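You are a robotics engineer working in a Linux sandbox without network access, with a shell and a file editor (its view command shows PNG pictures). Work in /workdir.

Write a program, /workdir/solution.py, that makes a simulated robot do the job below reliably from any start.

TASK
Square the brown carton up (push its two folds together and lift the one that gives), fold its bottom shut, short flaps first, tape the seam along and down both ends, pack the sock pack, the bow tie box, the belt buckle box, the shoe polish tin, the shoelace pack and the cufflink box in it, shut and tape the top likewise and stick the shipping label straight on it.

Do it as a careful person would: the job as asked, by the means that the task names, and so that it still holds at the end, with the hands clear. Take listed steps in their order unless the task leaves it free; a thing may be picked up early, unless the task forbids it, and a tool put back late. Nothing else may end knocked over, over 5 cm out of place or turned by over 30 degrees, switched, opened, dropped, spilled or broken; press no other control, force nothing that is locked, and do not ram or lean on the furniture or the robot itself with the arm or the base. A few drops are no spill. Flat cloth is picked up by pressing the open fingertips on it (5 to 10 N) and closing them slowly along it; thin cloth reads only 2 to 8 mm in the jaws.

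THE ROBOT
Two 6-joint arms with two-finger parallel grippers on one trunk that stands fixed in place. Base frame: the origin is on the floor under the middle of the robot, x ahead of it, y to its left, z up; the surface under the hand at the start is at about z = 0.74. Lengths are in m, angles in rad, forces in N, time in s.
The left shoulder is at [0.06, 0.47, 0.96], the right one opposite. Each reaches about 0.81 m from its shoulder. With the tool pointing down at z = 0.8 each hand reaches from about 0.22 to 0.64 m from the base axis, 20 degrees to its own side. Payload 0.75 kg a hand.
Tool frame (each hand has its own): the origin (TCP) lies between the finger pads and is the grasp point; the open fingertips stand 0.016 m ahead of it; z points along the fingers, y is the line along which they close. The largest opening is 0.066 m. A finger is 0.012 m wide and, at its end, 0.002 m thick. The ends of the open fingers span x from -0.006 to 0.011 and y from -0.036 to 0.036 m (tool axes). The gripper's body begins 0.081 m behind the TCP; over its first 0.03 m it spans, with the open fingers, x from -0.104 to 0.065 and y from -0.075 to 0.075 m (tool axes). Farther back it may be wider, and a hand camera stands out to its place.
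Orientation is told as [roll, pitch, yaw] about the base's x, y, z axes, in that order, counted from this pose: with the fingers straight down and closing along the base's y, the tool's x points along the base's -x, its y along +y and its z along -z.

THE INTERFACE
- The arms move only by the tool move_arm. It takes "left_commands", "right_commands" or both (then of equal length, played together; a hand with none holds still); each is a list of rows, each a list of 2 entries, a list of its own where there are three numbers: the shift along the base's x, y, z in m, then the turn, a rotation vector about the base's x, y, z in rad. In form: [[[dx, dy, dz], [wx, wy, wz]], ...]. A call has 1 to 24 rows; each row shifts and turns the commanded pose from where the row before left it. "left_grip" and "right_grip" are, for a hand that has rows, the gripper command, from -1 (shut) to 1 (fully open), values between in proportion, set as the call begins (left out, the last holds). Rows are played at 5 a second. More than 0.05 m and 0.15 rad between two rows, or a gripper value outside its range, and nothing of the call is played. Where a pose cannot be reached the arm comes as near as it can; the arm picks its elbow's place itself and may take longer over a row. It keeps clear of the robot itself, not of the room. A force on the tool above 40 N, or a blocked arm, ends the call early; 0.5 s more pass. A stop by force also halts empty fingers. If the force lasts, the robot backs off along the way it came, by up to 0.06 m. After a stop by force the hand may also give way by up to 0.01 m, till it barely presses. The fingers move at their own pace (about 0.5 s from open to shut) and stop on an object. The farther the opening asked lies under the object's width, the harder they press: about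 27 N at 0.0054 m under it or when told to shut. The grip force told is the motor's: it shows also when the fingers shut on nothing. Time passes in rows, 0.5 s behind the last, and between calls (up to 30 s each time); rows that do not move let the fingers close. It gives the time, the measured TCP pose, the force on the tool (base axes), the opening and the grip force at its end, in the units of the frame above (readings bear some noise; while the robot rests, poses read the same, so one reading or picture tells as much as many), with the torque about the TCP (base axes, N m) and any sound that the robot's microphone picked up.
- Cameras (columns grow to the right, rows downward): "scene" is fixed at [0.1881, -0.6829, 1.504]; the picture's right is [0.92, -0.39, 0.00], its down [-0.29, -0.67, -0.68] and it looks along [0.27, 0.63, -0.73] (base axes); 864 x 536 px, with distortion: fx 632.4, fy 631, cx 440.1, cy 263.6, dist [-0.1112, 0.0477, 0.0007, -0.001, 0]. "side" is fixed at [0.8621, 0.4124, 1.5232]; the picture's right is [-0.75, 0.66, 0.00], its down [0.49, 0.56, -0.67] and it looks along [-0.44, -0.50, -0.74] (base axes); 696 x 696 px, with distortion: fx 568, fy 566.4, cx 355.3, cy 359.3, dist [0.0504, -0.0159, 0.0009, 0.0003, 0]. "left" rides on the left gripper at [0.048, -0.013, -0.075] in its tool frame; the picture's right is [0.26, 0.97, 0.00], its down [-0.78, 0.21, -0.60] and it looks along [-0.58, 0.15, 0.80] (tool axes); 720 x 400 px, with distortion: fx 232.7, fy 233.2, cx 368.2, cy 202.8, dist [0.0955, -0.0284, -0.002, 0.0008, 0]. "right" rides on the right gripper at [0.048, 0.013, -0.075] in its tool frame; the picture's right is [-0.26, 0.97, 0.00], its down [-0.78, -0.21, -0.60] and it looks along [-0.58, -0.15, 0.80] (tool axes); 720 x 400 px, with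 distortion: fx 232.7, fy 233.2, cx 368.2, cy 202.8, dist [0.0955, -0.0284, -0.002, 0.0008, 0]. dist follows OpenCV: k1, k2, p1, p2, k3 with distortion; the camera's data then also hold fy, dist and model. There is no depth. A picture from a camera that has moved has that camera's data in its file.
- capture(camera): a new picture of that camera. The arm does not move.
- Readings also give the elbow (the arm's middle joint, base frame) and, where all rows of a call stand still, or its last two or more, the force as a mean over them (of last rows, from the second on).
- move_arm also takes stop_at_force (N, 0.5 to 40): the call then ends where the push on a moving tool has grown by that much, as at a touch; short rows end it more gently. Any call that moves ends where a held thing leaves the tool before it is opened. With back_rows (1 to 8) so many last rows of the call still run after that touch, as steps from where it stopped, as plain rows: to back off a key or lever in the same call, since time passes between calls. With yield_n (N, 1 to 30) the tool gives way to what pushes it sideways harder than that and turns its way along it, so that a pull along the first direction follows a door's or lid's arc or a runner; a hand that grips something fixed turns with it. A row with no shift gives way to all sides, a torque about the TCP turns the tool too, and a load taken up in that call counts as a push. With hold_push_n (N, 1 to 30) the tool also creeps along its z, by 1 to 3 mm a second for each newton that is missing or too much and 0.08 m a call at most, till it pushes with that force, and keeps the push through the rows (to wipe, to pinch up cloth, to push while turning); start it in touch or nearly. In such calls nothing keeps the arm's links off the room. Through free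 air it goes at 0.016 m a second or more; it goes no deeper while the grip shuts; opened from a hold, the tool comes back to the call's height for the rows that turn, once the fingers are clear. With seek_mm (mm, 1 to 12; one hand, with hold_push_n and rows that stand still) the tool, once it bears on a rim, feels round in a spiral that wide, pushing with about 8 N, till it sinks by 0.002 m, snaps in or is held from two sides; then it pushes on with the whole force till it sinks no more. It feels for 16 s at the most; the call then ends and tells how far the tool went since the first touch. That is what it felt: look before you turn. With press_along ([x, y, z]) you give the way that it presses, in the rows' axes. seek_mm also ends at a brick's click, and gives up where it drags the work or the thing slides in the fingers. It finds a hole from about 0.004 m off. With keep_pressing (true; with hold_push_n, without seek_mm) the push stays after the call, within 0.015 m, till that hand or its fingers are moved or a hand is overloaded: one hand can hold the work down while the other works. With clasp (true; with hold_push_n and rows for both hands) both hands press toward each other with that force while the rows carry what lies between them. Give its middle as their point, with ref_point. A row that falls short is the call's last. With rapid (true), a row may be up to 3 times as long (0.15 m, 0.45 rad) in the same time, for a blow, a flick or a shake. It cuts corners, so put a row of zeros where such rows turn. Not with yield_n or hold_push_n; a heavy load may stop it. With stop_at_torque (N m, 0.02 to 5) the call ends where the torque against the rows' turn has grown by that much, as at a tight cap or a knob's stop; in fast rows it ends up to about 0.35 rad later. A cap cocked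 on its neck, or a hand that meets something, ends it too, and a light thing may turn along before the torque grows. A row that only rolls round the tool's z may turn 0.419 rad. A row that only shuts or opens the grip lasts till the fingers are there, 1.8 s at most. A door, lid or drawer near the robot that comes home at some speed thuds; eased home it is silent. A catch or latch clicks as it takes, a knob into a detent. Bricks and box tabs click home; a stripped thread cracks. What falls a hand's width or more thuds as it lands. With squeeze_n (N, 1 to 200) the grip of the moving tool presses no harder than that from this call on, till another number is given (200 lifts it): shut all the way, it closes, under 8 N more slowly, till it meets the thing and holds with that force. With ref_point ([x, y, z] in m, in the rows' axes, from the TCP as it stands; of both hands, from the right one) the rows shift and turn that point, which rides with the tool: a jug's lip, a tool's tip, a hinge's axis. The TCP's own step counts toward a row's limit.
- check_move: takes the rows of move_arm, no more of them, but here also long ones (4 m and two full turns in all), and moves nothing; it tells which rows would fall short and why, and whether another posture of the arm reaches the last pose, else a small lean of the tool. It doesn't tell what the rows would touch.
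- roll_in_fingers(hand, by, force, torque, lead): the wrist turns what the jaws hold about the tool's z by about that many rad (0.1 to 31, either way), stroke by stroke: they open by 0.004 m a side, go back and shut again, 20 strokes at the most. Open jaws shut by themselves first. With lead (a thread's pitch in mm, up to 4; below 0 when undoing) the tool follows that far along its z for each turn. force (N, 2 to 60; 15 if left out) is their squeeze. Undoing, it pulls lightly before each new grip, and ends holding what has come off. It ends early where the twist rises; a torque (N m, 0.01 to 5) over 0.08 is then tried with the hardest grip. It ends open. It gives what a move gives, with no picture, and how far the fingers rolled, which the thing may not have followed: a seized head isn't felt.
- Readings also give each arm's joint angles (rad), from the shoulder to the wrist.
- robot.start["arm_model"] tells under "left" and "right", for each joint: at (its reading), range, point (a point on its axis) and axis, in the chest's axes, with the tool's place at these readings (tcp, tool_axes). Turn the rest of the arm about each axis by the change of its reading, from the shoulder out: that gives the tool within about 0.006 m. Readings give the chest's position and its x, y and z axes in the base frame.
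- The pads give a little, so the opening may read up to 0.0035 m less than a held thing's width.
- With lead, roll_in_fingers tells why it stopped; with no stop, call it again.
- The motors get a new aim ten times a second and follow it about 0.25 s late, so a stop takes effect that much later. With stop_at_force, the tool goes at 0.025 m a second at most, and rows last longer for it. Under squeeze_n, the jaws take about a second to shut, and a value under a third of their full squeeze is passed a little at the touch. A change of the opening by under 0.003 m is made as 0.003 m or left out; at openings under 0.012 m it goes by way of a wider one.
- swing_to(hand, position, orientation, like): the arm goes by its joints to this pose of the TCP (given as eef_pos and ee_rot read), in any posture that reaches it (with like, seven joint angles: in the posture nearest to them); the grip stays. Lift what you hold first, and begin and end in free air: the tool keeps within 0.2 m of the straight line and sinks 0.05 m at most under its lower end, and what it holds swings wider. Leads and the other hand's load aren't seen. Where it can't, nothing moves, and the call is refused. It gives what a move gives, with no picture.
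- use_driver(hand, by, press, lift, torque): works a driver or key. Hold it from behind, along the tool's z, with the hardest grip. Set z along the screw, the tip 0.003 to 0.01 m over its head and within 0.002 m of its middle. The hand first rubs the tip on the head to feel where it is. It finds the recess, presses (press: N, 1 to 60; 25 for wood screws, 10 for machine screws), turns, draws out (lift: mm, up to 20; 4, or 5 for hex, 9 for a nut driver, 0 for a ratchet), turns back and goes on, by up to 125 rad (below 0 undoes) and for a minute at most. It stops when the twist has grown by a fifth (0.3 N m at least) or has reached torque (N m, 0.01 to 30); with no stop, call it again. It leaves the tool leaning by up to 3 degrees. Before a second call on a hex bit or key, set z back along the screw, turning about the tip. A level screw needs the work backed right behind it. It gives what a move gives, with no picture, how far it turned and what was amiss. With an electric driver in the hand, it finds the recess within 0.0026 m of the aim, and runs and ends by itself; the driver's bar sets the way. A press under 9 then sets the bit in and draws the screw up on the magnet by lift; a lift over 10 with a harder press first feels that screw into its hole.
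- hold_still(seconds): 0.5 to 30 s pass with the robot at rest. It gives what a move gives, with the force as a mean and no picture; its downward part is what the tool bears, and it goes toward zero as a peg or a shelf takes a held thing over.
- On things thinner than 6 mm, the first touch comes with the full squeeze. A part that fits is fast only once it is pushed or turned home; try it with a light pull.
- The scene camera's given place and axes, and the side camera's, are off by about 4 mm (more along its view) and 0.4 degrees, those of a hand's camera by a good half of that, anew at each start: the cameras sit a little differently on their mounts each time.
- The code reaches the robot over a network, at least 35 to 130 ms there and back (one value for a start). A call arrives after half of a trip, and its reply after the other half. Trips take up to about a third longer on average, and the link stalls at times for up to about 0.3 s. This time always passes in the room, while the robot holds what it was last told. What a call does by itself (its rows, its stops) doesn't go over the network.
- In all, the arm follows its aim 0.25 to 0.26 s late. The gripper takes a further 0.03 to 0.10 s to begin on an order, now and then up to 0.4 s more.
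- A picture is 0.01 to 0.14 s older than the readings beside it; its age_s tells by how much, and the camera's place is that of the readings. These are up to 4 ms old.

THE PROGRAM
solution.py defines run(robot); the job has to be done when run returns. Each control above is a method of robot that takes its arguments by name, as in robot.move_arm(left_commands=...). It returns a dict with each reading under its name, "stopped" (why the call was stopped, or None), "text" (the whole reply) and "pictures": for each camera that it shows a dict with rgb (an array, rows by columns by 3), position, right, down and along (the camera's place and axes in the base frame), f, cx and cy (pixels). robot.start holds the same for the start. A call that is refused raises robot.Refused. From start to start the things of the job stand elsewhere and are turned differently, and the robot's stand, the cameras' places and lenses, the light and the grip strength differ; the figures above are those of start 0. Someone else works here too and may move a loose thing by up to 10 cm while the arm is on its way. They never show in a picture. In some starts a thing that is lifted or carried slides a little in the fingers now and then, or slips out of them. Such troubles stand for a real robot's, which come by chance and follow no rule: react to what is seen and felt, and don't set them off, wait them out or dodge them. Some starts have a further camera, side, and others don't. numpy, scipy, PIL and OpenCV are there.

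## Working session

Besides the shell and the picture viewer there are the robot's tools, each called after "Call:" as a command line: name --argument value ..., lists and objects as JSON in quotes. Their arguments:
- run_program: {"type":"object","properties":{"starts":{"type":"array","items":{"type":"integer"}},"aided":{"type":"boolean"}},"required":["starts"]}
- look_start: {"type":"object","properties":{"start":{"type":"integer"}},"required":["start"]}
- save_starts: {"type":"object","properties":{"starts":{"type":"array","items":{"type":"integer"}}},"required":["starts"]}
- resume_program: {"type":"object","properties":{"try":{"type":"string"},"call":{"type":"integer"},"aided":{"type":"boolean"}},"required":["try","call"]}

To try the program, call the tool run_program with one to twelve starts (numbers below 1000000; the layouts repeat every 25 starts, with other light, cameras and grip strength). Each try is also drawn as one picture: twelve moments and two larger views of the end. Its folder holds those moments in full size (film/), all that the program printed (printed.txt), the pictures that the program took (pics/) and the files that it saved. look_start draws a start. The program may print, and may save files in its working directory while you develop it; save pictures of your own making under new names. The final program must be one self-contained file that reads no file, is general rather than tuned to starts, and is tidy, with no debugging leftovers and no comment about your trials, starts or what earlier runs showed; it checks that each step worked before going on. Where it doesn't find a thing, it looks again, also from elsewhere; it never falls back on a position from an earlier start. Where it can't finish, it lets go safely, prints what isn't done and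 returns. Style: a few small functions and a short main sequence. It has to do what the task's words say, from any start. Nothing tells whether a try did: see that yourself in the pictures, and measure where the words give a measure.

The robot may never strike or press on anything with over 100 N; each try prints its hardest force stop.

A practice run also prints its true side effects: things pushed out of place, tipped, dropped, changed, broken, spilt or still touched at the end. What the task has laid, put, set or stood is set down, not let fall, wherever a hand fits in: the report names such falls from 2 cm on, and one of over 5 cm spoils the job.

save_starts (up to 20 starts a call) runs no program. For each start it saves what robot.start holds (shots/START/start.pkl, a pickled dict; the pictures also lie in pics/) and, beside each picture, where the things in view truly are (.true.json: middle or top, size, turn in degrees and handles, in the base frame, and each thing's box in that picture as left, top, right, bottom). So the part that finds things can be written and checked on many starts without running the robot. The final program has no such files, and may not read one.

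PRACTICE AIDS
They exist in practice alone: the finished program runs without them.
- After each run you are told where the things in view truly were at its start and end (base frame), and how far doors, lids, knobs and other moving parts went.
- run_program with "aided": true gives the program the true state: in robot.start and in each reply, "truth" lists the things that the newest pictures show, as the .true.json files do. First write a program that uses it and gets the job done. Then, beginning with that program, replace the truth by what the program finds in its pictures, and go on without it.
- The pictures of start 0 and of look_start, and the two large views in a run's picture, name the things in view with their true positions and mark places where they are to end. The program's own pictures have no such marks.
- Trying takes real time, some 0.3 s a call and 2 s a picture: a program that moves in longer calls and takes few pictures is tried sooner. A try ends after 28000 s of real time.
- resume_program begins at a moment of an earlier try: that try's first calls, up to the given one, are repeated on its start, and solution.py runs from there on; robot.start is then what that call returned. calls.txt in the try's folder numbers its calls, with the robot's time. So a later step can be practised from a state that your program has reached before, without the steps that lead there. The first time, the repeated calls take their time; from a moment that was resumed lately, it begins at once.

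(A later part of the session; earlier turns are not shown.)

Call:
run_program --starts '[1,2,26,27,8,13,14,19]' --aided true

```text
start 1: the program ran to its end; ended at 313 s after 127 calls; force stops 0; side effects: none; picture: runs/115_start1/film.png
truly, at the start (base frame, m): brown carton middle [0.468, -0.1, 0.742], turned -65.0 degrees; sock pack middle [0.352, 0.13, 0.759], turned -177.0 degrees; brown carton inside top [0.425, -0.12, 0.828], turned -65.0 degrees; bow tie box middle [0.463, 0.122, 0.753], turned -141.0 degrees; belt buckle box middle [0.427, 0.224, 0.752], turned 52.0 degrees; shoe polish tin middle [0.511, 0.233, 0.751], turned -92.0 degrees; shoelace pack middle [0.561, 0.13, 0.75], turned -71.0 degrees; cufflink box middle [0.312, 0.27, 0.755], turned -97.0 degrees; shipping label middle [0.649, 0.141, 0.815], turned -82.0 degrees; small sail middle [0.405, 0.331, 0.779], turned -90.0 degrees; small sail middle [0.405, 0.386, 0.779], turned -90.0 degrees; brown carton left bottom flap middle [0.369, -0.108, 0.749], turned to 0.0 degrees (shut 90.0, open 0.0); topmast middle [0.54, 0.305, 0.783], turned -70.0 degrees; brown carton front bottom flap middle [0.381, -0.141, 0.742], turned to 0.0 degrees (shut 90.0, open 0.0); sail stand middle [0.405, 0.385, 0.77], turned -90.0 degrees; small sail middle [0.405, 0.441, 0.779], turned -90.0 degrees
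truly, at the end (base frame, m): brown carton middle [0.468, -0.109, 0.742], turned -65.0 degrees; sock pack middle [0.352, 0.13, 0.759], turned -177.0 degrees; brown carton inside top [0.425, -0.129, 0.828], turned -65.0 degrees; bow tie box middle [0.463, 0.122, 0.753], turned -141.0 degrees; belt buckle box middle [0.427, 0.224, 0.752], turned 52.0 degrees; shoe polish tin middle [0.511, 0.233, 0.751], turned -92.0 degrees; shoelace pack middle [0.561, 0.13, 0.75], turned -71.0 degrees; cufflink box middle [0.312, 0.27, 0.755], turned -97.0 degrees; shipping label middle [0.649, 0.141, 0.815], turned -82.0 degrees; large sail middle [0.405, 0.981, 0.784], turned -90.0 degrees
truly, parts that move: brown carton left bottom flap turns from 90 (shut) to 0 (open) degrees: 0 at the start, 0 to 0 on the way, -0 at the end; brown carton front bottom flap turns from 90 (shut) to 0 (open) degrees: 0 at the start, 0 to 0.1 on the way, 0.1 at the end; brown carton left wall turns from 90 (shut) to 0 (open) degrees: 2 at the start, 2 to 135 on the way, 93.6 at the end; brown carton back bottom flap turns from 90 (shut) to 0 (open) degrees: 0 at the start, 0 to 0 on the way, 0 at the end; brown carton left top flap turns from 90 (shut) to 0 (open) degrees: 0 at the start, 0 to 0 on the way, -0 at the end; brown carton back wall turns from 90 (shut) to 0 (open) degrees: 178 at the start, 45 to 178 on the way, 86.4 at the end; brown carton right bottom flap turns from 90 (shut) to 0 (open) degrees: -0 at the start, -0 to -0 on the way, 0 at the end; brown carton right wall turns from 90 (shut) to 0 (open) degrees: 2 at the start, 2 to 135 on the way, 93.6 at the end
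done 1

start 2: the program ran to its end; ended at 823 s after 408 calls; force stops 0; side effects: none; picture: runs/115_start2/film.png
truly, at the start (base frame, m): brown carton middle [0.355, -0.232, 0.742], turned -87.0 degrees; sock pack middle [0.302, -0.048, 0.759], turned -93.0 degrees; brown carton inside top [0.308, -0.234, 0.828], turned -87.0 degrees; bow tie box middle [0.393, -0.05, 0.753], turned 162.0 degrees; belt buckle box middle [0.618, -0.181, 0.752], turned -121.0 degrees; shoe polish tin middle [0.403, 0.05, 0.751], turned -110.0 degrees; shoelace pack middle [0.497, 0.006, 0.75], turned 146.0 degrees; cufflink box middle [0.287, 0.057, 0.755], turned -97.0 degrees; shipping label middle [0.593, 0.047, 0.815], turned -97.0 degrees; brown carton back wall middle [0.365, -0.401, 0.752], turned to 178.0 degrees (shut 90.0, open 0.0); small sail middle [0.355, 0.181, 0.779], turned -90.0 degrees; brown carton back bottom flap middle [0.269, -0.407, 0.752], turned to 0.0 degrees (shut 90.0, open 0.0); brown carton back top flap middle [0.461, -0.396, 0.752], turned to 0.0 degrees (shut 90.0, open 0.0); small sail middle [0.355, 0.236, 0.779], turned -90.0 degrees; topmast middle [0.49, 0.155, 0.783], turned -70.0 degrees; brown carton front bottom flap middle [0.259, -0.237, 0.742], turned to 0.0 degrees (shut 90.0, open 0.0)
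truly, at the end (base frame, m): brown carton middle [0.401, -0.213, 0.742], turned -81.0 degrees; sock pack middle [0.564, 0.279, 0.759], turned -101.0 degrees; brown carton inside top [0.354, -0.22, 0.828], turned -81.0 degrees; bow tie box middle [0.599, 0.177, 0.753], turned 151.0 degrees; belt buckle box middle [0.265, 0.259, 0.752], turned 24.0 degrees; shoe polish tin middle [0.401, 0.397, 0.751], turned -45.0 degrees; shoelace pack middle [0.622, 0.354, 0.75], turned 118.0 degrees; cufflink box middle [0.265, 0.1, 0.755], turned 159.0 degrees; shipping label middle [0.593, 0.047, 0.815], turned -97.0 degrees; blue tape gun middle [0.454, -0.601, 0.769], turned 1.0 degrees
truly, parts that move: brown carton back wall turns from 90 (shut) to 0 (open) degrees: 178 at the start, 45 to 178 on the way, 87.5 at the end; brown carton back bottom flap turns from 90 (shut) to 0 (open) degrees: 0 at the start, 0 to 0 on the way, 0 at the end; brown carton back top flap turns from 90 (shut) to 0 (open) degrees: 0 at the start, 0 to 0 on the way, 0 at the end; brown carton front bottom flap turns from 90 (shut) to 0 (open) degrees: 0 at the start, 0 to 0.1 on the way, 0.1 at the end; brown carton left wall turns from 90 (shut) to 0 (open) degrees: 2 at the start, 2 to 135 on the way, 92.5 at the end; brown carton front top flap turns from 90 (shut) to 0 (open) degrees: 0 at the start, 0 to 0.1 on the way, 0.1 at the end; brown carton left bottom flap turns from 90 (shut) to 0 (open) degrees: 0 at the start, 0 to 0 on the way, 0 at the end; brown carton left top flap turns from 90 (shut) to 0 (open) degrees: 0 at the start, 0 to 0 on the way, 0 at the end
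done 1

start 26: the program ran to its end; ended at 309 s after 127 calls; force stops 0; side effects: none; picture: runs/115_start26/film.png
truly, at the start (base frame, m): brown carton middle [0.468, -0.1, 0.742], turned -65.0 degrees; sock pack middle [0.352, 0.13, 0.759], turned -177.0 degrees; brown carton inside top [0.425, -0.12, 0.828], turned -65.0 degrees; bow tie box middle [0.463, 0.122, 0.753], turned -141.0 degrees; belt buckle box middle [0.427, 0.224, 0.752], turned 52.0 degrees; shoe polish tin middle [0.511, 0.233, 0.751], turned -92.0 degrees; shoelace pack middle [0.561, 0.13, 0.75], turned -71.0 degrees; cufflink box middle [0.312, 0.27, 0.755], turned -97.0 degrees; shipping label middle [0.649, 0.141, 0.815], turned -82.0 degrees; small sail middle [0.405, 0.331, 0.779], turned -90.0 degrees; brown carton left bottom flap middle [0.369, -0.108, 0.749], turned to 0.0 degrees (shut 90.0, open 0.0); small sail middle [0.405, 0.386, 0.779], turned -90.0 degrees; brown carton front bottom flap middle [0.381, -0.141, 0.742], turned to 0.0 degrees (shut 90.0, open 0.0); topmast middle [0.54, 0.305, 0.783], turned -70.0 degrees; brown carton left wall middle [0.453, -0.069, 0.749], turned to 2.0 degrees (shut 90.0, open 0.0); sail stand middle [0.405, 0.385, 0.77], turned -90.0 degrees
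truly, at the end (base frame, m): brown carton middle [0.466, -0.108, 0.742], turned -65.0 degrees; sock pack middle [0.352, 0.13, 0.759], turned -177.0 degrees; brown carton inside top [0.423, -0.128, 0.828], turned -65.0 degrees; bow tie box middle [0.463, 0.122, 0.753], turned -141.0 degrees; belt buckle box middle [0.427, 0.224, 0.752], turned 52.0 degrees; shoe polish tin middle [0.511, 0.233, 0.751], turned -92.0 degrees; shoelace pack middle [0.561, 0.13, 0.75], turned -71.0 degrees; cufflink box middle [0.312, 0.27, 0.755], turned -97.0 degrees; shipping label middle [0.649, 0.141, 0.815], turned -82.0 degrees; lifeboat middle [0.355, 0.715, 0.748], turned -100.0 degrees; ship cabin middle [0.37, 0.865, 0.759], turned -82.0 degrees; model cannon middle [0.356, 0.582, 0.751], turned -115.0 degrees; large sail middle [0.405, 0.981, 0.784], turned -90.0 degrees
truly, parts that move: brown carton left bottom flap turns from 90 (shut) to 0 (open) degrees: 0 at the start, 0 to 0 on the way, -0 at the end; brown carton front bottom flap turns from 90 (shut) to 0 (open) degrees: 0 at the start, 0 to 0.1 on the way, 0.1 at the end; brown carton left wall turns from 90 (shut) to 0 (open) degrees: 2 at the start, 2 to 121.7 on the way, 93.6 at the end; brown carton back bottom flap turns from 90 (shut) to 0 (open) degrees: 0 at the start, 0 to 0 on the way, 0 at the end; brown carton left top flap turns from 90 (shut) to 0 (open) degrees: 0 at the start, 0 to 0 on the way, -0 at the end; brown carton front top flap turns from 90 (shut) to 0 (open) degrees: 0 at the start, 0 to 0.1 on the way, 0.1 at the end; brown carton back wall turns from 90 (shut) to 0 (open) degrees: 178 at the start, 45 to 178 on the way, 86.4 at the end; brown carton right bottom flap turns from 90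 (shut) to 0 (open) degrees: -0 at the start, -0 to -0 on the way, 0 at the end
done 1

start 27: the program ran to its end; ended at 719 s after 341 calls; force stops 0; side effects: none; picture: runs/115_start27/film.png
truly, at the start (base frame, m): brown carton middle [0.355, -0.232, 0.742], turned -87.0 degrees; sock pack middle [0.302, -0.048, 0.759], turned -93.0 degrees; brown carton inside top [0.308, -0.234, 0.828], turned -87.0 degrees; bow tie box middle [0.393, -0.05, 0.753], turned 162.0 degrees; belt buckle box middle [0.618, -0.181, 0.752], turned -121.0 degrees; shoe polish tin middle [0.403, 0.05, 0.751], turned -110.0 degrees; shoelace pack middle [0.497, 0.006, 0.75], turned 146.0 degrees; cufflink box middle [0.287, 0.057, 0.755], turned -97.0 degrees; shipping label middle [0.593, 0.047, 0.815], turned -97.0 degrees; small sail middle [0.355, 0.181, 0.779], turned -90.0 degrees; brown carton back wall middle [0.365, -0.401, 0.752], turned to 178.0 degrees (shut 90.0, open 0.0); brown carton right wall middle [0.367, -0.436, 0.745], turned to 2.0 degrees (shut 90.0, open 0.0); brown carton back top flap middle [0.461, -0.396, 0.752], turned to 0.0 degrees (shut 90.0, open 0.0); brown carton back bottom flap middle [0.269, -0.407, 0.752], turned to 0.0 degrees (shut 90.0, open 0.0); brown carton right top flap middle [0.459, -0.431, 0.745], turned to -0.0 degrees (shut 90.0, open 0.0); brown carton right bottom flap middle [0.275, -0.442, 0.745], turned to -0.0 degrees (shut 90.0, open 0.0)
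truly, at the end (base frame, m): brown carton middle [0.401, -0.185, 0.742], turned -86.0 degrees; sock pack middle [0.577, 0.276, 0.759], turned -101.0 degrees; bow tie box middle [0.604, 0.163, 0.753], turned 126.0 degrees; belt buckle box middle [0.373, 0.373, 0.752], turned -78.0 degrees; shoe polish tin middle [0.263, 0.232, 0.751], turned 13.0 degrees; shoelace pack middle [0.625, 0.362, 0.75], turned 118.0 degrees; cufflink box middle [0.267, 0.096, 0.755], turned 160.0 degrees; shipping label middle [0.593, 0.047, 0.815], turned -97.0 degrees; large sail middle [0.355, 0.831, 0.784], turned -90.0 degrees; ship cabin middle [0.32, 0.715, 0.759], turned -82.0 degrees; sail stand middle [0.355, 0.885, 0.775], turned -90.0 degrees; lifeboat middle [0.305, 0.565, 0.748], turned -100.0 degrees; blue tape gun middle [0.454, -0.601, 0.769], turned 1.0 degrees
truly, parts that move: brown carton back wall turns from 90 (shut) to 0 (open) degrees: 178 at the start, 45 to 178 on the way, 86.8 at the end; brown carton right wall turns from 90 (shut) to 0 (open) degrees: 2 at the start, 2 to 135 on the way, 93.2 at the end; brown carton back top flap turns from 90 (shut) to 0 (open) degrees: 0 at the start, 0 to 0 on the way, 0 at the end; brown carton back bottom flap turns from 90 (shut) to 0 (open) degrees: 0 at the start, 0 to 0 on the way, 0 at the end; brown carton right top flap turns from 90 (shut) to 0 (open) degrees: -0 at the start, -0 to -0 on the way, 0 at the end; brown carton right bottom flap turns from 90 (shut) to 0 (open) degrees: -0 at the start, -0 to -0 on the way, 0 at the end; brown carton front bottom flap turns from 90 (shut) to 0 (open) degrees: 0 at the start, 0 to 0.1 on the way, 0.1 at the end; brown carton left wall turns from 90 (shut) to 0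 (open) degrees: 2 at the start, 2 to 93.2 on the way, 93.2 at the end
done 1

start 8: the program ran to its end; ended at 471 s after 199 calls; force stops 0; side effects: none; picture: runs/115_start8/film.png
truly, at the start (base frame, m): brown carton middle [0.43, -0.135, 0.742], turned -90.0 degrees; sock pack middle [0.305, 0.07, 0.759], turned -87.0 degrees; brown carton inside top [0.383, -0.135, 0.828], turned -90.0 degrees; bow tie box middle [0.4, 0.062, 0.753], turned 86.0 degrees; belt buckle box middle [0.394, 0.2, 0.752], turned 141.0 degrees; shoe polish tin middle [0.473, 0.175, 0.751], turned -90.0 degrees; shoelace pack middle [0.49, 0.057, 0.75], turned 12.0 degrees; cufflink box middle [0.304, 0.198, 0.755], turned 100.0 degrees; shipping label middle [0.59, 0.125, 0.815], turned -90.0 degrees; brown carton front bottom flap middle [0.334, -0.135, 0.742], turned to 0.0 degrees (shut 90.0, open 0.0); brown carton left bottom flap middle [0.338, -0.1, 0.749], turned to 0.0 degrees (shut 90.0, open 0.0); brown carton left wall middle [0.43, -0.1, 0.749], turned to 2.0 degrees (shut 90.0, open 0.0); brown carton back bottom flap middle [0.334, -0.305, 0.752], turned to 0.0 degrees (shut 90.0, open 0.0); brown carton back wall middle [0.43, -0.305, 0.752], turned to 178.0 degrees (shut 90.0, open 0.0); brown carton right bottom flap middle [0.338, -0.34, 0.745], turned to -0.0 degrees (shut 90.0, open 0.0); brown carton right wall middle [0.43, -0.34, 0.745], turned to 2.0 degrees (shut 90.0, open 0.0)
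truly, at the end (base frame, m): brown carton middle [0.427, -0.14, 0.742], turned -90.0 degrees; sock pack middle [0.265, 0.11, 0.759], turned 70.0 degrees; brown carton inside top [0.38, -0.14, 0.828], turned -90.0 degrees; bow tie box middle [0.575, 0.265, 0.753], turned -89.0 degrees; belt buckle box middle [0.394, 0.2, 0.752], turned 141.0 degrees; shoe polish tin middle [0.473, 0.175, 0.751], turned -90.0 degrees; shoelace pack middle [0.266, 0.289, 0.75], turned 38.0 degrees; cufflink box middle [0.304, 0.198, 0.755], turned 100.0 degrees; shipping label middle [0.59, 0.125, 0.815], turned -90.0 degrees; ship cabin middle [0.32, 0.815, 0.759], turned -82.0 degrees; lifeboat middle [0.305, 0.665, 0.748], turned -100.0 degrees; large sail middle [0.355, 0.932, 0.784], turned -90.0 degrees; model cannon middle [0.306, 0.532, 0.751], turned -115.0 degrees; sail stand middle [0.355, 0.985, 0.775], turned -90.0 degrees
truly, parts that move: brown carton front bottom flap turns from 90 (shut) to 0 (open) degrees: 0 at the start, 0 to 0.1 on the way, 0.1 at the end; brown carton left bottom flap turns from 90 (shut) to 0 (open) degrees: 0 at the start, 0 to 0 on the way, -0 at the end; brown carton left wall turns from 90 (shut) to 0 (open) degrees: 2 at the start, 2 to 90.2 on the way, 90.2 at the end; brown carton back bottom flap turns from 90 (shut) to 0 (open) degrees: 0 at the start, 0 to 0 on the way, 0 at the end; brown carton back wall turns from 90 (shut) to 0 (open) degrees: 178 at the start, 45 to 178 on the way, 89.8 at the end; brown carton right bottom flap turns from 90 (shut) to 0 (open) degrees: -0 at the start, -0 to -0 on the way, 0 at the end; brown carton right wall turns from 90 (shut) to 0 (open) degrees: 2 at the start, 2 to 135 on the way, 90.2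 at the end; brown carton back top flap turns from 90 (shut) to 0 (open) degrees: 0 at the start, 0 to 0 on the way, 0 at the end
done 1

start 13: the program ran to its end; ended at 564 s after 272 calls; force stops 0; side effects: none; picture: runs/115_start13/film.png
truly, at the start (base frame, m): brown carton middle [0.428, -0.172, 0.742], turned -110.0 degrees; sock pack middle [0.282, 0.067, 0.759], turned -23.0 degrees; brown carton inside top [0.384, -0.156, 0.828], turned -110.0 degrees; bow tie box middle [0.387, 0.084, 0.753], turned -91.0 degrees; belt buckle box middle [0.398, 0.194, 0.752], turned 168.0 degrees; shoe polish tin middle [0.498, 0.154, 0.751], turned -150.0 degrees; shoelace pack middle [0.515, 0.02, 0.75], turned 21.0 degrees; cufflink box middle [0.315, 0.19, 0.755], turned -69.0 degrees; shipping label middle [0.618, 0.166, 0.815], turned -108.0 degrees; brown carton left bottom flap middle [0.354, -0.107, 0.749], turned to 0.0 degrees (shut 90.0, open 0.0); brown carton left wall middle [0.441, -0.139, 0.749], turned to 2.0 degrees (shut 90.0, open 0.0); brown carton front bottom flap middle [0.338, -0.139, 0.742], turned to 0.0 degrees (shut 90.0, open 0.0); brown carton left top flap middle [0.527, -0.171, 0.749], turned to 0.0 degrees (shut 90.0, open 0.0); brown carton front top flap middle [0.519, -0.205, 0.742], turned to 0.0 degrees (shut 90.0, open 0.0); brown carton back wall middle [0.37, -0.332, 0.752], turned to 178.0 degrees (shut 90.0, open 0.0); brown carton back bottom flap middle [0.279, -0.298, 0.752], turned to 0.0 degrees (shut 90.0, open 0.0)
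truly, at the end (base frame, m): brown carton middle [0.393, -0.162, 0.742], turned -98.0 degrees; sock pack middle [0.568, 0.398, 0.759], turned 91.0 degrees; brown carton inside top [0.346, -0.156, 0.828], turned -98.0 degrees; bow tie box middle [0.604, 0.29, 0.753], turned -99.0 degrees; belt buckle box middle [0.398, 0.194, 0.752], turned 168.0 degrees; shoe polish tin middle [0.498, 0.154, 0.751], turned -150.0 degrees; shoelace pack middle [0.568, 0.049, 0.75], turned -15.0 degrees; cufflink box middle [0.315, 0.19, 0.755], turned -69.0 degrees; shipping label middle [0.618, 0.166, 0.815], turned -108.0 degrees; ship cabin middle [0.32, 0.815, 0.759], turned -82.0 degrees; lifeboat middle [0.305, 0.665, 0.748], turned -100.0 degrees; large sail middle [0.355, 0.931, 0.784], turned -90.0 degrees; model cannon middle [0.306, 0.532, 0.751], turned -115.0 degrees; sail stand middle [0.355, 0.985, 0.775], turned -90.0 degrees; ship hull middle [0.5, 0.645, 0.791], turned -90.0 degrees
truly, parts that move: brown carton left bottom flap turns from 90 (shut) to 0 (open) degrees: 0 at the start, 0 to 0 on the way, 0 at the end; brown carton left wall turns from 90 (shut) to 0 (open) degrees: 2 at the start, 2 to 89.9 on the way, 89.9 at the end; brown carton front bottom flap turns from 90 (shut) to 0 (open) degrees: 0 at the start, 0 to 0.3 on the way, 0.3 at the end; brown carton left top flap turns from 90 (shut) to 0 (open) degrees: 0 at the start, 0 to 0 on the way, 0 at the end; brown carton front top flap turns from 90 (shut) to 0 (open) degrees: 0 at the start, 0 to 0.1 on the way, 0.1 at the end; brown carton back wall turns from 90 (shut) to 0 (open) degrees: 178 at the start, 45 to 178 on the way, 90.1 at the end; brown carton back bottom flap turns from 90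 (shut) to 0 (open) degrees: 0 at the start, 0 to 0 on the way, 0 at the end; brown carton right wall turns from 90 (shut) to 0 (open) degrees: 2 at the start, 2 to 135 on the way, 89.9 at the end
done 1

start 14: the program ran to its end; ended at 618 s after 268 calls; force stops 0; side effects: none; picture: runs/115_start14/film.png
truly, at the start (base frame, m): brown carton middle [0.48, -0.135, 0.742], turned -90.0 degrees; sock pack middle [0.355, 0.07, 0.759], turned -87.0 degrees; brown carton inside top [0.433, -0.135, 0.828], turned -90.0 degrees; bow tie box middle [0.441, 0.099, 0.753], turned 5.0 degrees; belt buckle box middle [0.51, 0.193, 0.752], turned -94.0 degrees; shoe polish tin middle [0.312, 0.247, 0.751], turned -89.0 degrees; shoelace pack middle [0.446, 0.033, 0.75], turned -7.0 degrees; cufflink box middle [0.543, 0.098, 0.755], turned 154.0 degrees; shipping label middle [0.64, 0.125, 0.815], turned -90.0 degrees; small sail middle [0.405, 0.282, 0.779], turned -90.0 degrees; brown carton left bottom flap middle [0.388, -0.1, 0.749], turned to 0.0 degrees (shut 90.0, open 0.0); small sail middle [0.405, 0.337, 0.779], turned -90.0 degrees; brown carton front bottom flap middle [0.384, -0.135, 0.742], turned to 0.0 degrees (shut 90.0, open 0.0); topmast middle [0.54, 0.255, 0.783], turned -70.0 degrees; sail stand middle [0.405, 0.335, 0.77], turned -90.0 degrees; brown carton left wall middle [0.48, -0.1, 0.749], turned to 2.0 degrees (shut 90.0, open 0.0)
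truly, at the end (base frame, m): brown carton middle [0.463, -0.151, 0.742], turned -85.0 degrees; sock pack middle [0.326, 0.143, 0.759], turned 7.0 degrees; brown carton inside top [0.416, -0.155, 0.828], turned -85.0 degrees; bow tie box middle [0.441, 0.099, 0.753], turned 5.0 degrees; belt buckle box middle [0.51, 0.193, 0.752], turned -94.0 degrees; shoe polish tin middle [0.312, 0.247, 0.751], turned -89.0 degrees; shoelace pack middle [0.637, 0.235, 0.75], turned -47.0 degrees; cufflink box middle [0.543, 0.098, 0.755], turned 154.0 degrees; shipping label middle [0.64, 0.125, 0.815], turned -90.0 degrees; ship cabin middle [0.37, 0.815, 0.759], turned -82.0 degrees; lifeboat middle [0.355, 0.665, 0.748], turned -100.0 degrees; large sail middle [0.405, 0.932, 0.784], turned -90.0 degrees; model cannon middle [0.356, 0.532, 0.751], turned -115.0 degrees
truly, parts that move: brown carton left bottom flap turns from 90 (shut) to 0 (open) degrees: 0 at the start, 0 to 0 on the way, 0 at the end; brown carton front bottom flap turns from 90 (shut) to 0 (open) degrees: 0 at the start, 0 to 0.1 on the way, 0.1 at the end; brown carton left wall turns from 90 (shut) to 0 (open) degrees: 2 at the start, 2 to 118 on the way, 91.2 at the end; brown carton back bottom flap turns from 90 (shut) to 0 (open) degrees: 0 at the start, 0 to 0 on the way, 0 at the end; brown carton right bottom flap turns from 90 (shut) to 0 (open) degrees: -0 at the start, -0 to -0 on the way, -0 at the end; brown carton back wall turns from 90 (shut) to 0 (open) degrees: 178 at the start, 45 to 178 on the way, 88.8 at the end; brown carton right wall turns from 90 (shut) to 0 (open) degrees: 2 at the start, 2 to 135 on the way, 91.2 at the end; brown carton back top flap turns from 90 (shut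) to 0 (open) degrees: 0 at the start, 0 to 0 on the way, 0 at the end
done 1

start 19: the program ran to its end; ended at 514 s after 239 calls; force stops 0; side effects: none; picture: runs/115_start19/film.png
truly, at the start (base frame, m): brown carton middle [0.537, -0.216, 0.742], turned -93.0 degrees; sock pack middle [0.355, 0.02, 0.759], turned -87.0 degrees; brown carton inside top [0.49, -0.214, 0.828], turned -93.0 degrees; bow tie box middle [0.44, 0.02, 0.753], turned -92.0 degrees; belt buckle box middle [0.44, 0.127, 0.752], turned -87.0 degrees; shoe polish tin middle [0.544, 0.137, 0.751], turned -33.0 degrees; shoelace pack middle [0.518, 0.02, 0.75], turned -86.0 degrees; cufflink box middle [0.313, 0.129, 0.755], turned 164.0 degrees; shipping label middle [0.64, 0.075, 0.815], turned -90.0 degrees; small sail middle [0.405, 0.232, 0.779], turned -90.0 degrees; brown carton left bottom flap middle [0.447, -0.176, 0.749], turned to 0.0 degrees (shut 90.0, open 0.0); brown carton front bottom flap middle [0.441, -0.211, 0.742], turned to 0.0 degrees (shut 90.0, open 0.0); brown carton back bottom flap middle [0.432, -0.381, 0.752], turned to 0.0 degrees (shut 90.0, open 0.0); small sail middle [0.405, 0.287, 0.779], turned -90.0 degrees; brown carton left wall middle [0.539, -0.181, 0.749], turned to 2.0 degrees (shut 90.0, open 0.0); brown carton right bottom flap middle [0.434, -0.416, 0.745], turned to -0.0 degrees (shut 90.0, open 0.0)
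truly, at the end (base frame, m): brown carton middle [0.461, -0.183, 0.742], turned -72.0 degrees; sock pack middle [0.634, 0.301, 0.759], turned -41.0 degrees; brown carton inside top [0.416, -0.197, 0.828], turned -72.0 degrees; bow tie box middle [0.633, 0.208, 0.753], turned -49.0 degrees; belt buckle box middle [0.44, 0.127, 0.752], turned -87.0 degrees; shoe polish tin middle [0.544, 0.137, 0.751], turned -33.0 degrees; shoelace pack middle [0.516, 0.062, 0.75], turned -46.0 degrees; cufflink box middle [0.313, 0.129, 0.755], turned 164.0 degrees; shipping label middle [0.64, 0.075, 0.815], turned -90.0 degrees; ship cabin middle [0.37, 0.765, 0.759], turned -82.0 degrees; large sail middle [0.405, 0.882, 0.784], turned -90.0 degrees; lifeboat middle [0.355, 0.615, 0.748], turned -100.0 degrees; sail stand middle [0.405, 0.935, 0.775], turned -90.0 degrees
truly, parts that move: brown carton left bottom flap turns from 90 (shut) to 0 (open) degrees: 0 at the start, 0 to 0 on the way, 0 at the end; brown carton front bottom flap turns from 90 (shut) to 0 (open) degrees: 0 at the start, 0 to 0.1 on the way, 0.1 at the end; brown carton back bottom flap turns from 90 (shut) to 0 (open) degrees: 0 at the start, 0 to 0 on the way, 0 at the end; brown carton left wall turns from 90 (shut) to 0 (open) degrees: 2 at the start, 2 to 135 on the way, 92.1 at the end; brown carton right bottom flap turns from 90 (shut) to 0 (open) degrees: -0 at the start, -0 to -0 on the way, 0 at the end; brown carton back wall turns from 90 (shut) to 0 (open) degrees: 178 at the start, 45 to 178 on the way, 87.9 at the end; brown carton right wall turns from 90 (shut) to 0 (open) degrees: 2 at the start, 2 to 135 on the way, 92.1 at the end; brown carton back top flap turns from 90 (shut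) to 0 (open) degrees: 0 at the start, 0 to 0 on the way, 0 at the end
done 1
```

```bash
cd /workdir; for k in 1 2 26 27 8 13 14 19; do echo == $k; grep -h -B6 '^## [0-9]* goods_moved' runs/115_start$k/log.txt | grep '^##' | cut -c1-110; grep -h '^## held' runs/115_start$k/log.txt | cut -c1-120; done
```

```text
== 1
## 81 bow tie box True 0.77 0.3s [0.463 0.118 0.664] ERR [ 0 -4] -1
## 81 sock pack True 0.85 0.3s [0.352 0.126 0.041] ERR [ 0 -4] -1
## 81 shoelace pack True 0.70 0.2s [0.559 0.127 1.893] ERR [-2 -3] -1
## 81 belt buckle box True 0.43 0.5s [0.425 0.22  0.874] ERR [-2 -4] -2
## 81 cufflink box True 0.69 0.2s [ 0.305  0.269 -0.08 ] ERR [-7 -1] 2
## 81 shoe polish tin True 0.65 0.3s [0.51  0.229 0.083] ERR [-1 -4] 0
## 81 goods_moved False 2s [0, 0, 0, 0, 0, 0]
## held [4.22, 2.62, 10.84] ([0.466, -0.1, 0.742], -65.0, 0) wall 135 bot 0 0 0 -0 top 0 0 0 -0
== 2
## 260 bow tie box True 0.82 0.2s [0.599 0.169 2.621] ERR [ 0 -8] -1
## 260 sock pack True 0.86 0.2s [0.563 0.27  1.376] ERR [-1 -9] -0
## 260 shoelace pack True 0.76 0.3s [0.621 0.345 2.093] ERR [-1 -9] 2
## 260 belt buckle box True 0.79 0.5s [0.261 0.25  0.475] ERR [-4 -9] 3
## 260 cufflink box True 0.84 0.2s [0.263 0.093 2.76 ] ERR [-2 -7] -1
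## 260 shoe polish tin True 0.91 0.3s [ 0.397  0.391 -0.128] ERR [-4 -6] 0
## 260 goods_moved False 2s [0, 0, 0, 0, 0, 0]
## 363 bow tie box True 0.84 0.2s [0.599 0.169 2.65 ] ERR [ 0 -8] 1
## 363 sock pack True 0.86 0.2s [0.562 0.27  1.354] ERR [-2 -9] -1
## 363 shoelace pack True 0.76 0.3s [0.621 0.345 2.091] ERR [-1 -9] 2
## 363 belt buckle box True 0.79 0.5s [0.262 0.251 0.402] ERR [-3 -8] -1
## 363 cufflink box True 0.84 0.3s [0.264 0.093 2.75 ] ERR [-1 -7] -1
## 363 shoe polish tin True 0.91 0.2s [0.397 0.391 0.365] ERR [-4 -6] 0
## 363 goods_moved False 2s [0, 0, 0, 0, 0, 0]
## held [-2.1, -3.38, 13.2] ([0.402, -0.202, 0.742], -81.0, 0) wall 135 bot 0 0 0 0 top 0 0 0 0
== 26
## 81 bow tie box True 0.79 0.2s [0.465 0.118 0.665] ERR [ 2 -4] -1
## 81 sock pack True 0.85 0.3s [0.355 0.127 0.042] ERR [ 3 -3] -1
## 81 shoelace pack True 0.71 0.3s [0.562 0.128 1.858] ERR [ 1 -2] -3
## 81 belt buckle box True 0.67 0.6s [0.429 0.219 0.932] ERR [ 2 -5] 1
## 81 cufflink box True 0.66 0.3s [0.313 0.268 1.525] ERR [ 1 -2] 4
## 81 shoe polish tin True 0.66 0.3s [ 0.514  0.23  -0.104] ERR [ 3 -3] 0
## 81 goods_moved False 2s [0, 0, 0, 0, 0, 0]
## held [0.11, -1.8, 8.25] ([0.464, -0.104, 0.742], -65.0, 0) wall 135 bot . 0 0 0 top 0 0 0 0
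== 27
## 253 bow tie box True 0.84 0.2s [0.604 0.162 2.181] ERR [ 0 -1] -1
## 253 sock pack True 0.88 0.2s [0.578 0.272 1.37 ] ERR [ 1 -4] -1
## 253 shoelace pack True 0.76 0.2s [0.626 0.359 2.122] ERR [ 1 -3] 4
## 253 belt buckle box True 0.76 0.4s [0.371 0.372 1.752] ERR [-2 -1] -2
## 253 cufflink box True 0.83 0.2s [0.266 0.093 2.815] ERR [-1 -3] 1
## 253 shoe polish tin False 0.09 0.2s [ 0.264  0.228 -0.204] ERR [ 1 -4] 0
## 253 goods_moved False 2s [0, 0, 0, 0, 0, 0]
## held [-3.52, -4.96, 10.18] ([0.405, -0.178, 0.742], -85.0, 0) wall 135 bot . 0 0 0 top 0 0 0 0
== 8
## 152 bow tie box True 0.83 0.2s [ 0.58   0.259 -1.541] ERR [ 5 -6] 1
## 152 sock pack True 0.89 0.2s [0.267 0.106 1.212] ERR [ 2 -4] -1
## 152 shoelace pack True 0.61 0.2s [0.268 0.285 0.811] ERR [ 2 -4] 8
## 152 belt buckle box True 0.71 0.5s [0.395 0.195 5.574] ERR [ 1 -5] -2
## 152 cufflink box True 0.82 0.2s [0.306 0.196 1.711] ERR [ 2 -2] -2
## 152 shoe polish tin True 0.70 0.2s [0.476 0.17  0.074] ERR [ 3 -5] -0
## 152 goods_moved False 2s [0, 0, 0, 0, 0, 0]
## held [-5.76, -5.74, 3.53] ([0.428, -0.134, 0.742], -90.0, 0) wall 135 bot . 0 0 -0 top 0 0 0 -0
== 13
## 160 bow tie box True 0.82 0.2s [0.603 0.284 1.412] ERR [-1 -6] -0
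## 160 sock pack True 0.91 0.2s [0.567 0.394 1.575] ERR [-1 -4] -1
## 160 shoelace pack True 0.74 0.2s [ 0.567  0.044 -0.26 ] ERR [-1 -5] 0
## 160 belt buckle box True 0.71 0.6s [0.398 0.19  6.084] ERR [ 0 -4] 1
## 160 cufflink box True 0.83 0.3s [0.314 0.186 1.92 ] ERR [-1 -4] -1
## 160 shoe polish tin True 0.71 0.2s [0.499 0.149 0.046] ERR [ 1 -5] -0
## 160 goods_moved False 2s [0, 0, 0, 0, 0, 0]
## held [-5.44, -4.48, 4.86] ([0.396, -0.153, 0.742], -97.0, 0) wall 135 bot . 0 0 0 top 0 0 0 0
== 14
## 131 bow tie box True 0.80 0.3s [0.445 0.097 0.071] ERR [ 4 -2] -1
## 131 sock pack True 0.90 0.3s [0.328 0.141 0.121] ERR [ 2 -2] -0
## 131 shoelace pack True 0.76 0.2s [0.64  0.229 2.344] ERR [ 3 -6] 1
## 131 belt buckle box True 0.62 0.5s [0.511 0.192 1.458] ERR [ 1 -1] -2
## 131 cufflink box True 0.73 0.2s [0.547 0.097 2.754] ERR [ 4 -1] 4
## 131 shoe polish tin True 0.59 0.3s [0.316 0.248 0.016] ERR [4 1] -0
## 131 goods_moved False 2s [0, 0, 0, 0, 0, 0]
## 185 bow tie box True 0.77 0.2s [0.446 0.096 0.079] ERR [ 5 -3] -0
## 185 sock pack True 0.91 0.2s [0.328 0.141 0.113] ERR [ 2 -2] -1
## 185 shoelace pack True 0.76 0.2s [0.642 0.231 2.36 ] ERR [ 5 -4] 2
## 185 belt buckle box True 0.71 0.5s [0.512 0.192 1.453] ERR [ 2 -1] -3
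## 185 cufflink box True 0.73 0.2s [0.546 0.096 2.794] ERR [ 3 -2] 6
## 185 shoe polish tin True 0.58 0.2s [0.316 0.249 0.062] ERR [4 2] 0
## 185 goods_moved False 2s [0, 0, 0, 0, 0, 0]
## 222 bow tie box True 0.77 0.2s [0.446 0.096 0.081] ERR [ 5 -3] -0
## 222 sock pack True 0.90 0.2s [0.329 0.141 0.116] ERR [ 3 -2] -0
## 222 shoelace pack True 0.77 0.2s [ 0.642  0.23  -0.762] ERR [ 5 -5] 3
## 222 belt buckle box True 0.73 0.6s [0.512 0.19  1.489] ERR [ 2 -3] -1
## 222 cufflink box True 0.72 0.3s [0.545 0.096 2.802] ERR [ 2 -2] 7
## 222 shoe polish tin True 0.59 0.3s [0.316 0.248 0.072] ERR [4 1] 0
## 222 goods_moved False 2s [0, 0, 0, 0, 0, 0]
## held [-2.76, -2.6, 3.09] ([0.463, -0.146, 0.742], -85.0, 0) wall 135 bot . 0 0 -0 top 0 0 0 -0
== 19
## 153 bow tie box True 0.80 0.3s [0.631 0.212 2.274] ERR [-2  4] -1
## 153 sock pack True 0.86 0.2s [0.629 0.304 2.42 ] ERR [-5  3] -0
## 153 shoelace pack True 0.73 0.2s [0.514 0.065 2.359] ERR [-2  3] 1
## 153 belt buckle box True 0.65 0.6s [0.436 0.13  1.632] ERR [-4  3] 1
## 153 cufflink box True 0.82 0.2s [0.309 0.131 2.902] ERR [-4  2] 2
## 153 shoe polish tin True 0.68 0.3s [0.54  0.142 0.114] ERR [-4  5] -0
## 153 goods_moved False 2s [0, 0, 0, 0, 0, 0]
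## held [-2.27, -1.64, 10.91] ([0.462, -0.171, 0.742], -72.0, 0) wall 135 bot 0 0 0 0 top 0 0 0 0
```

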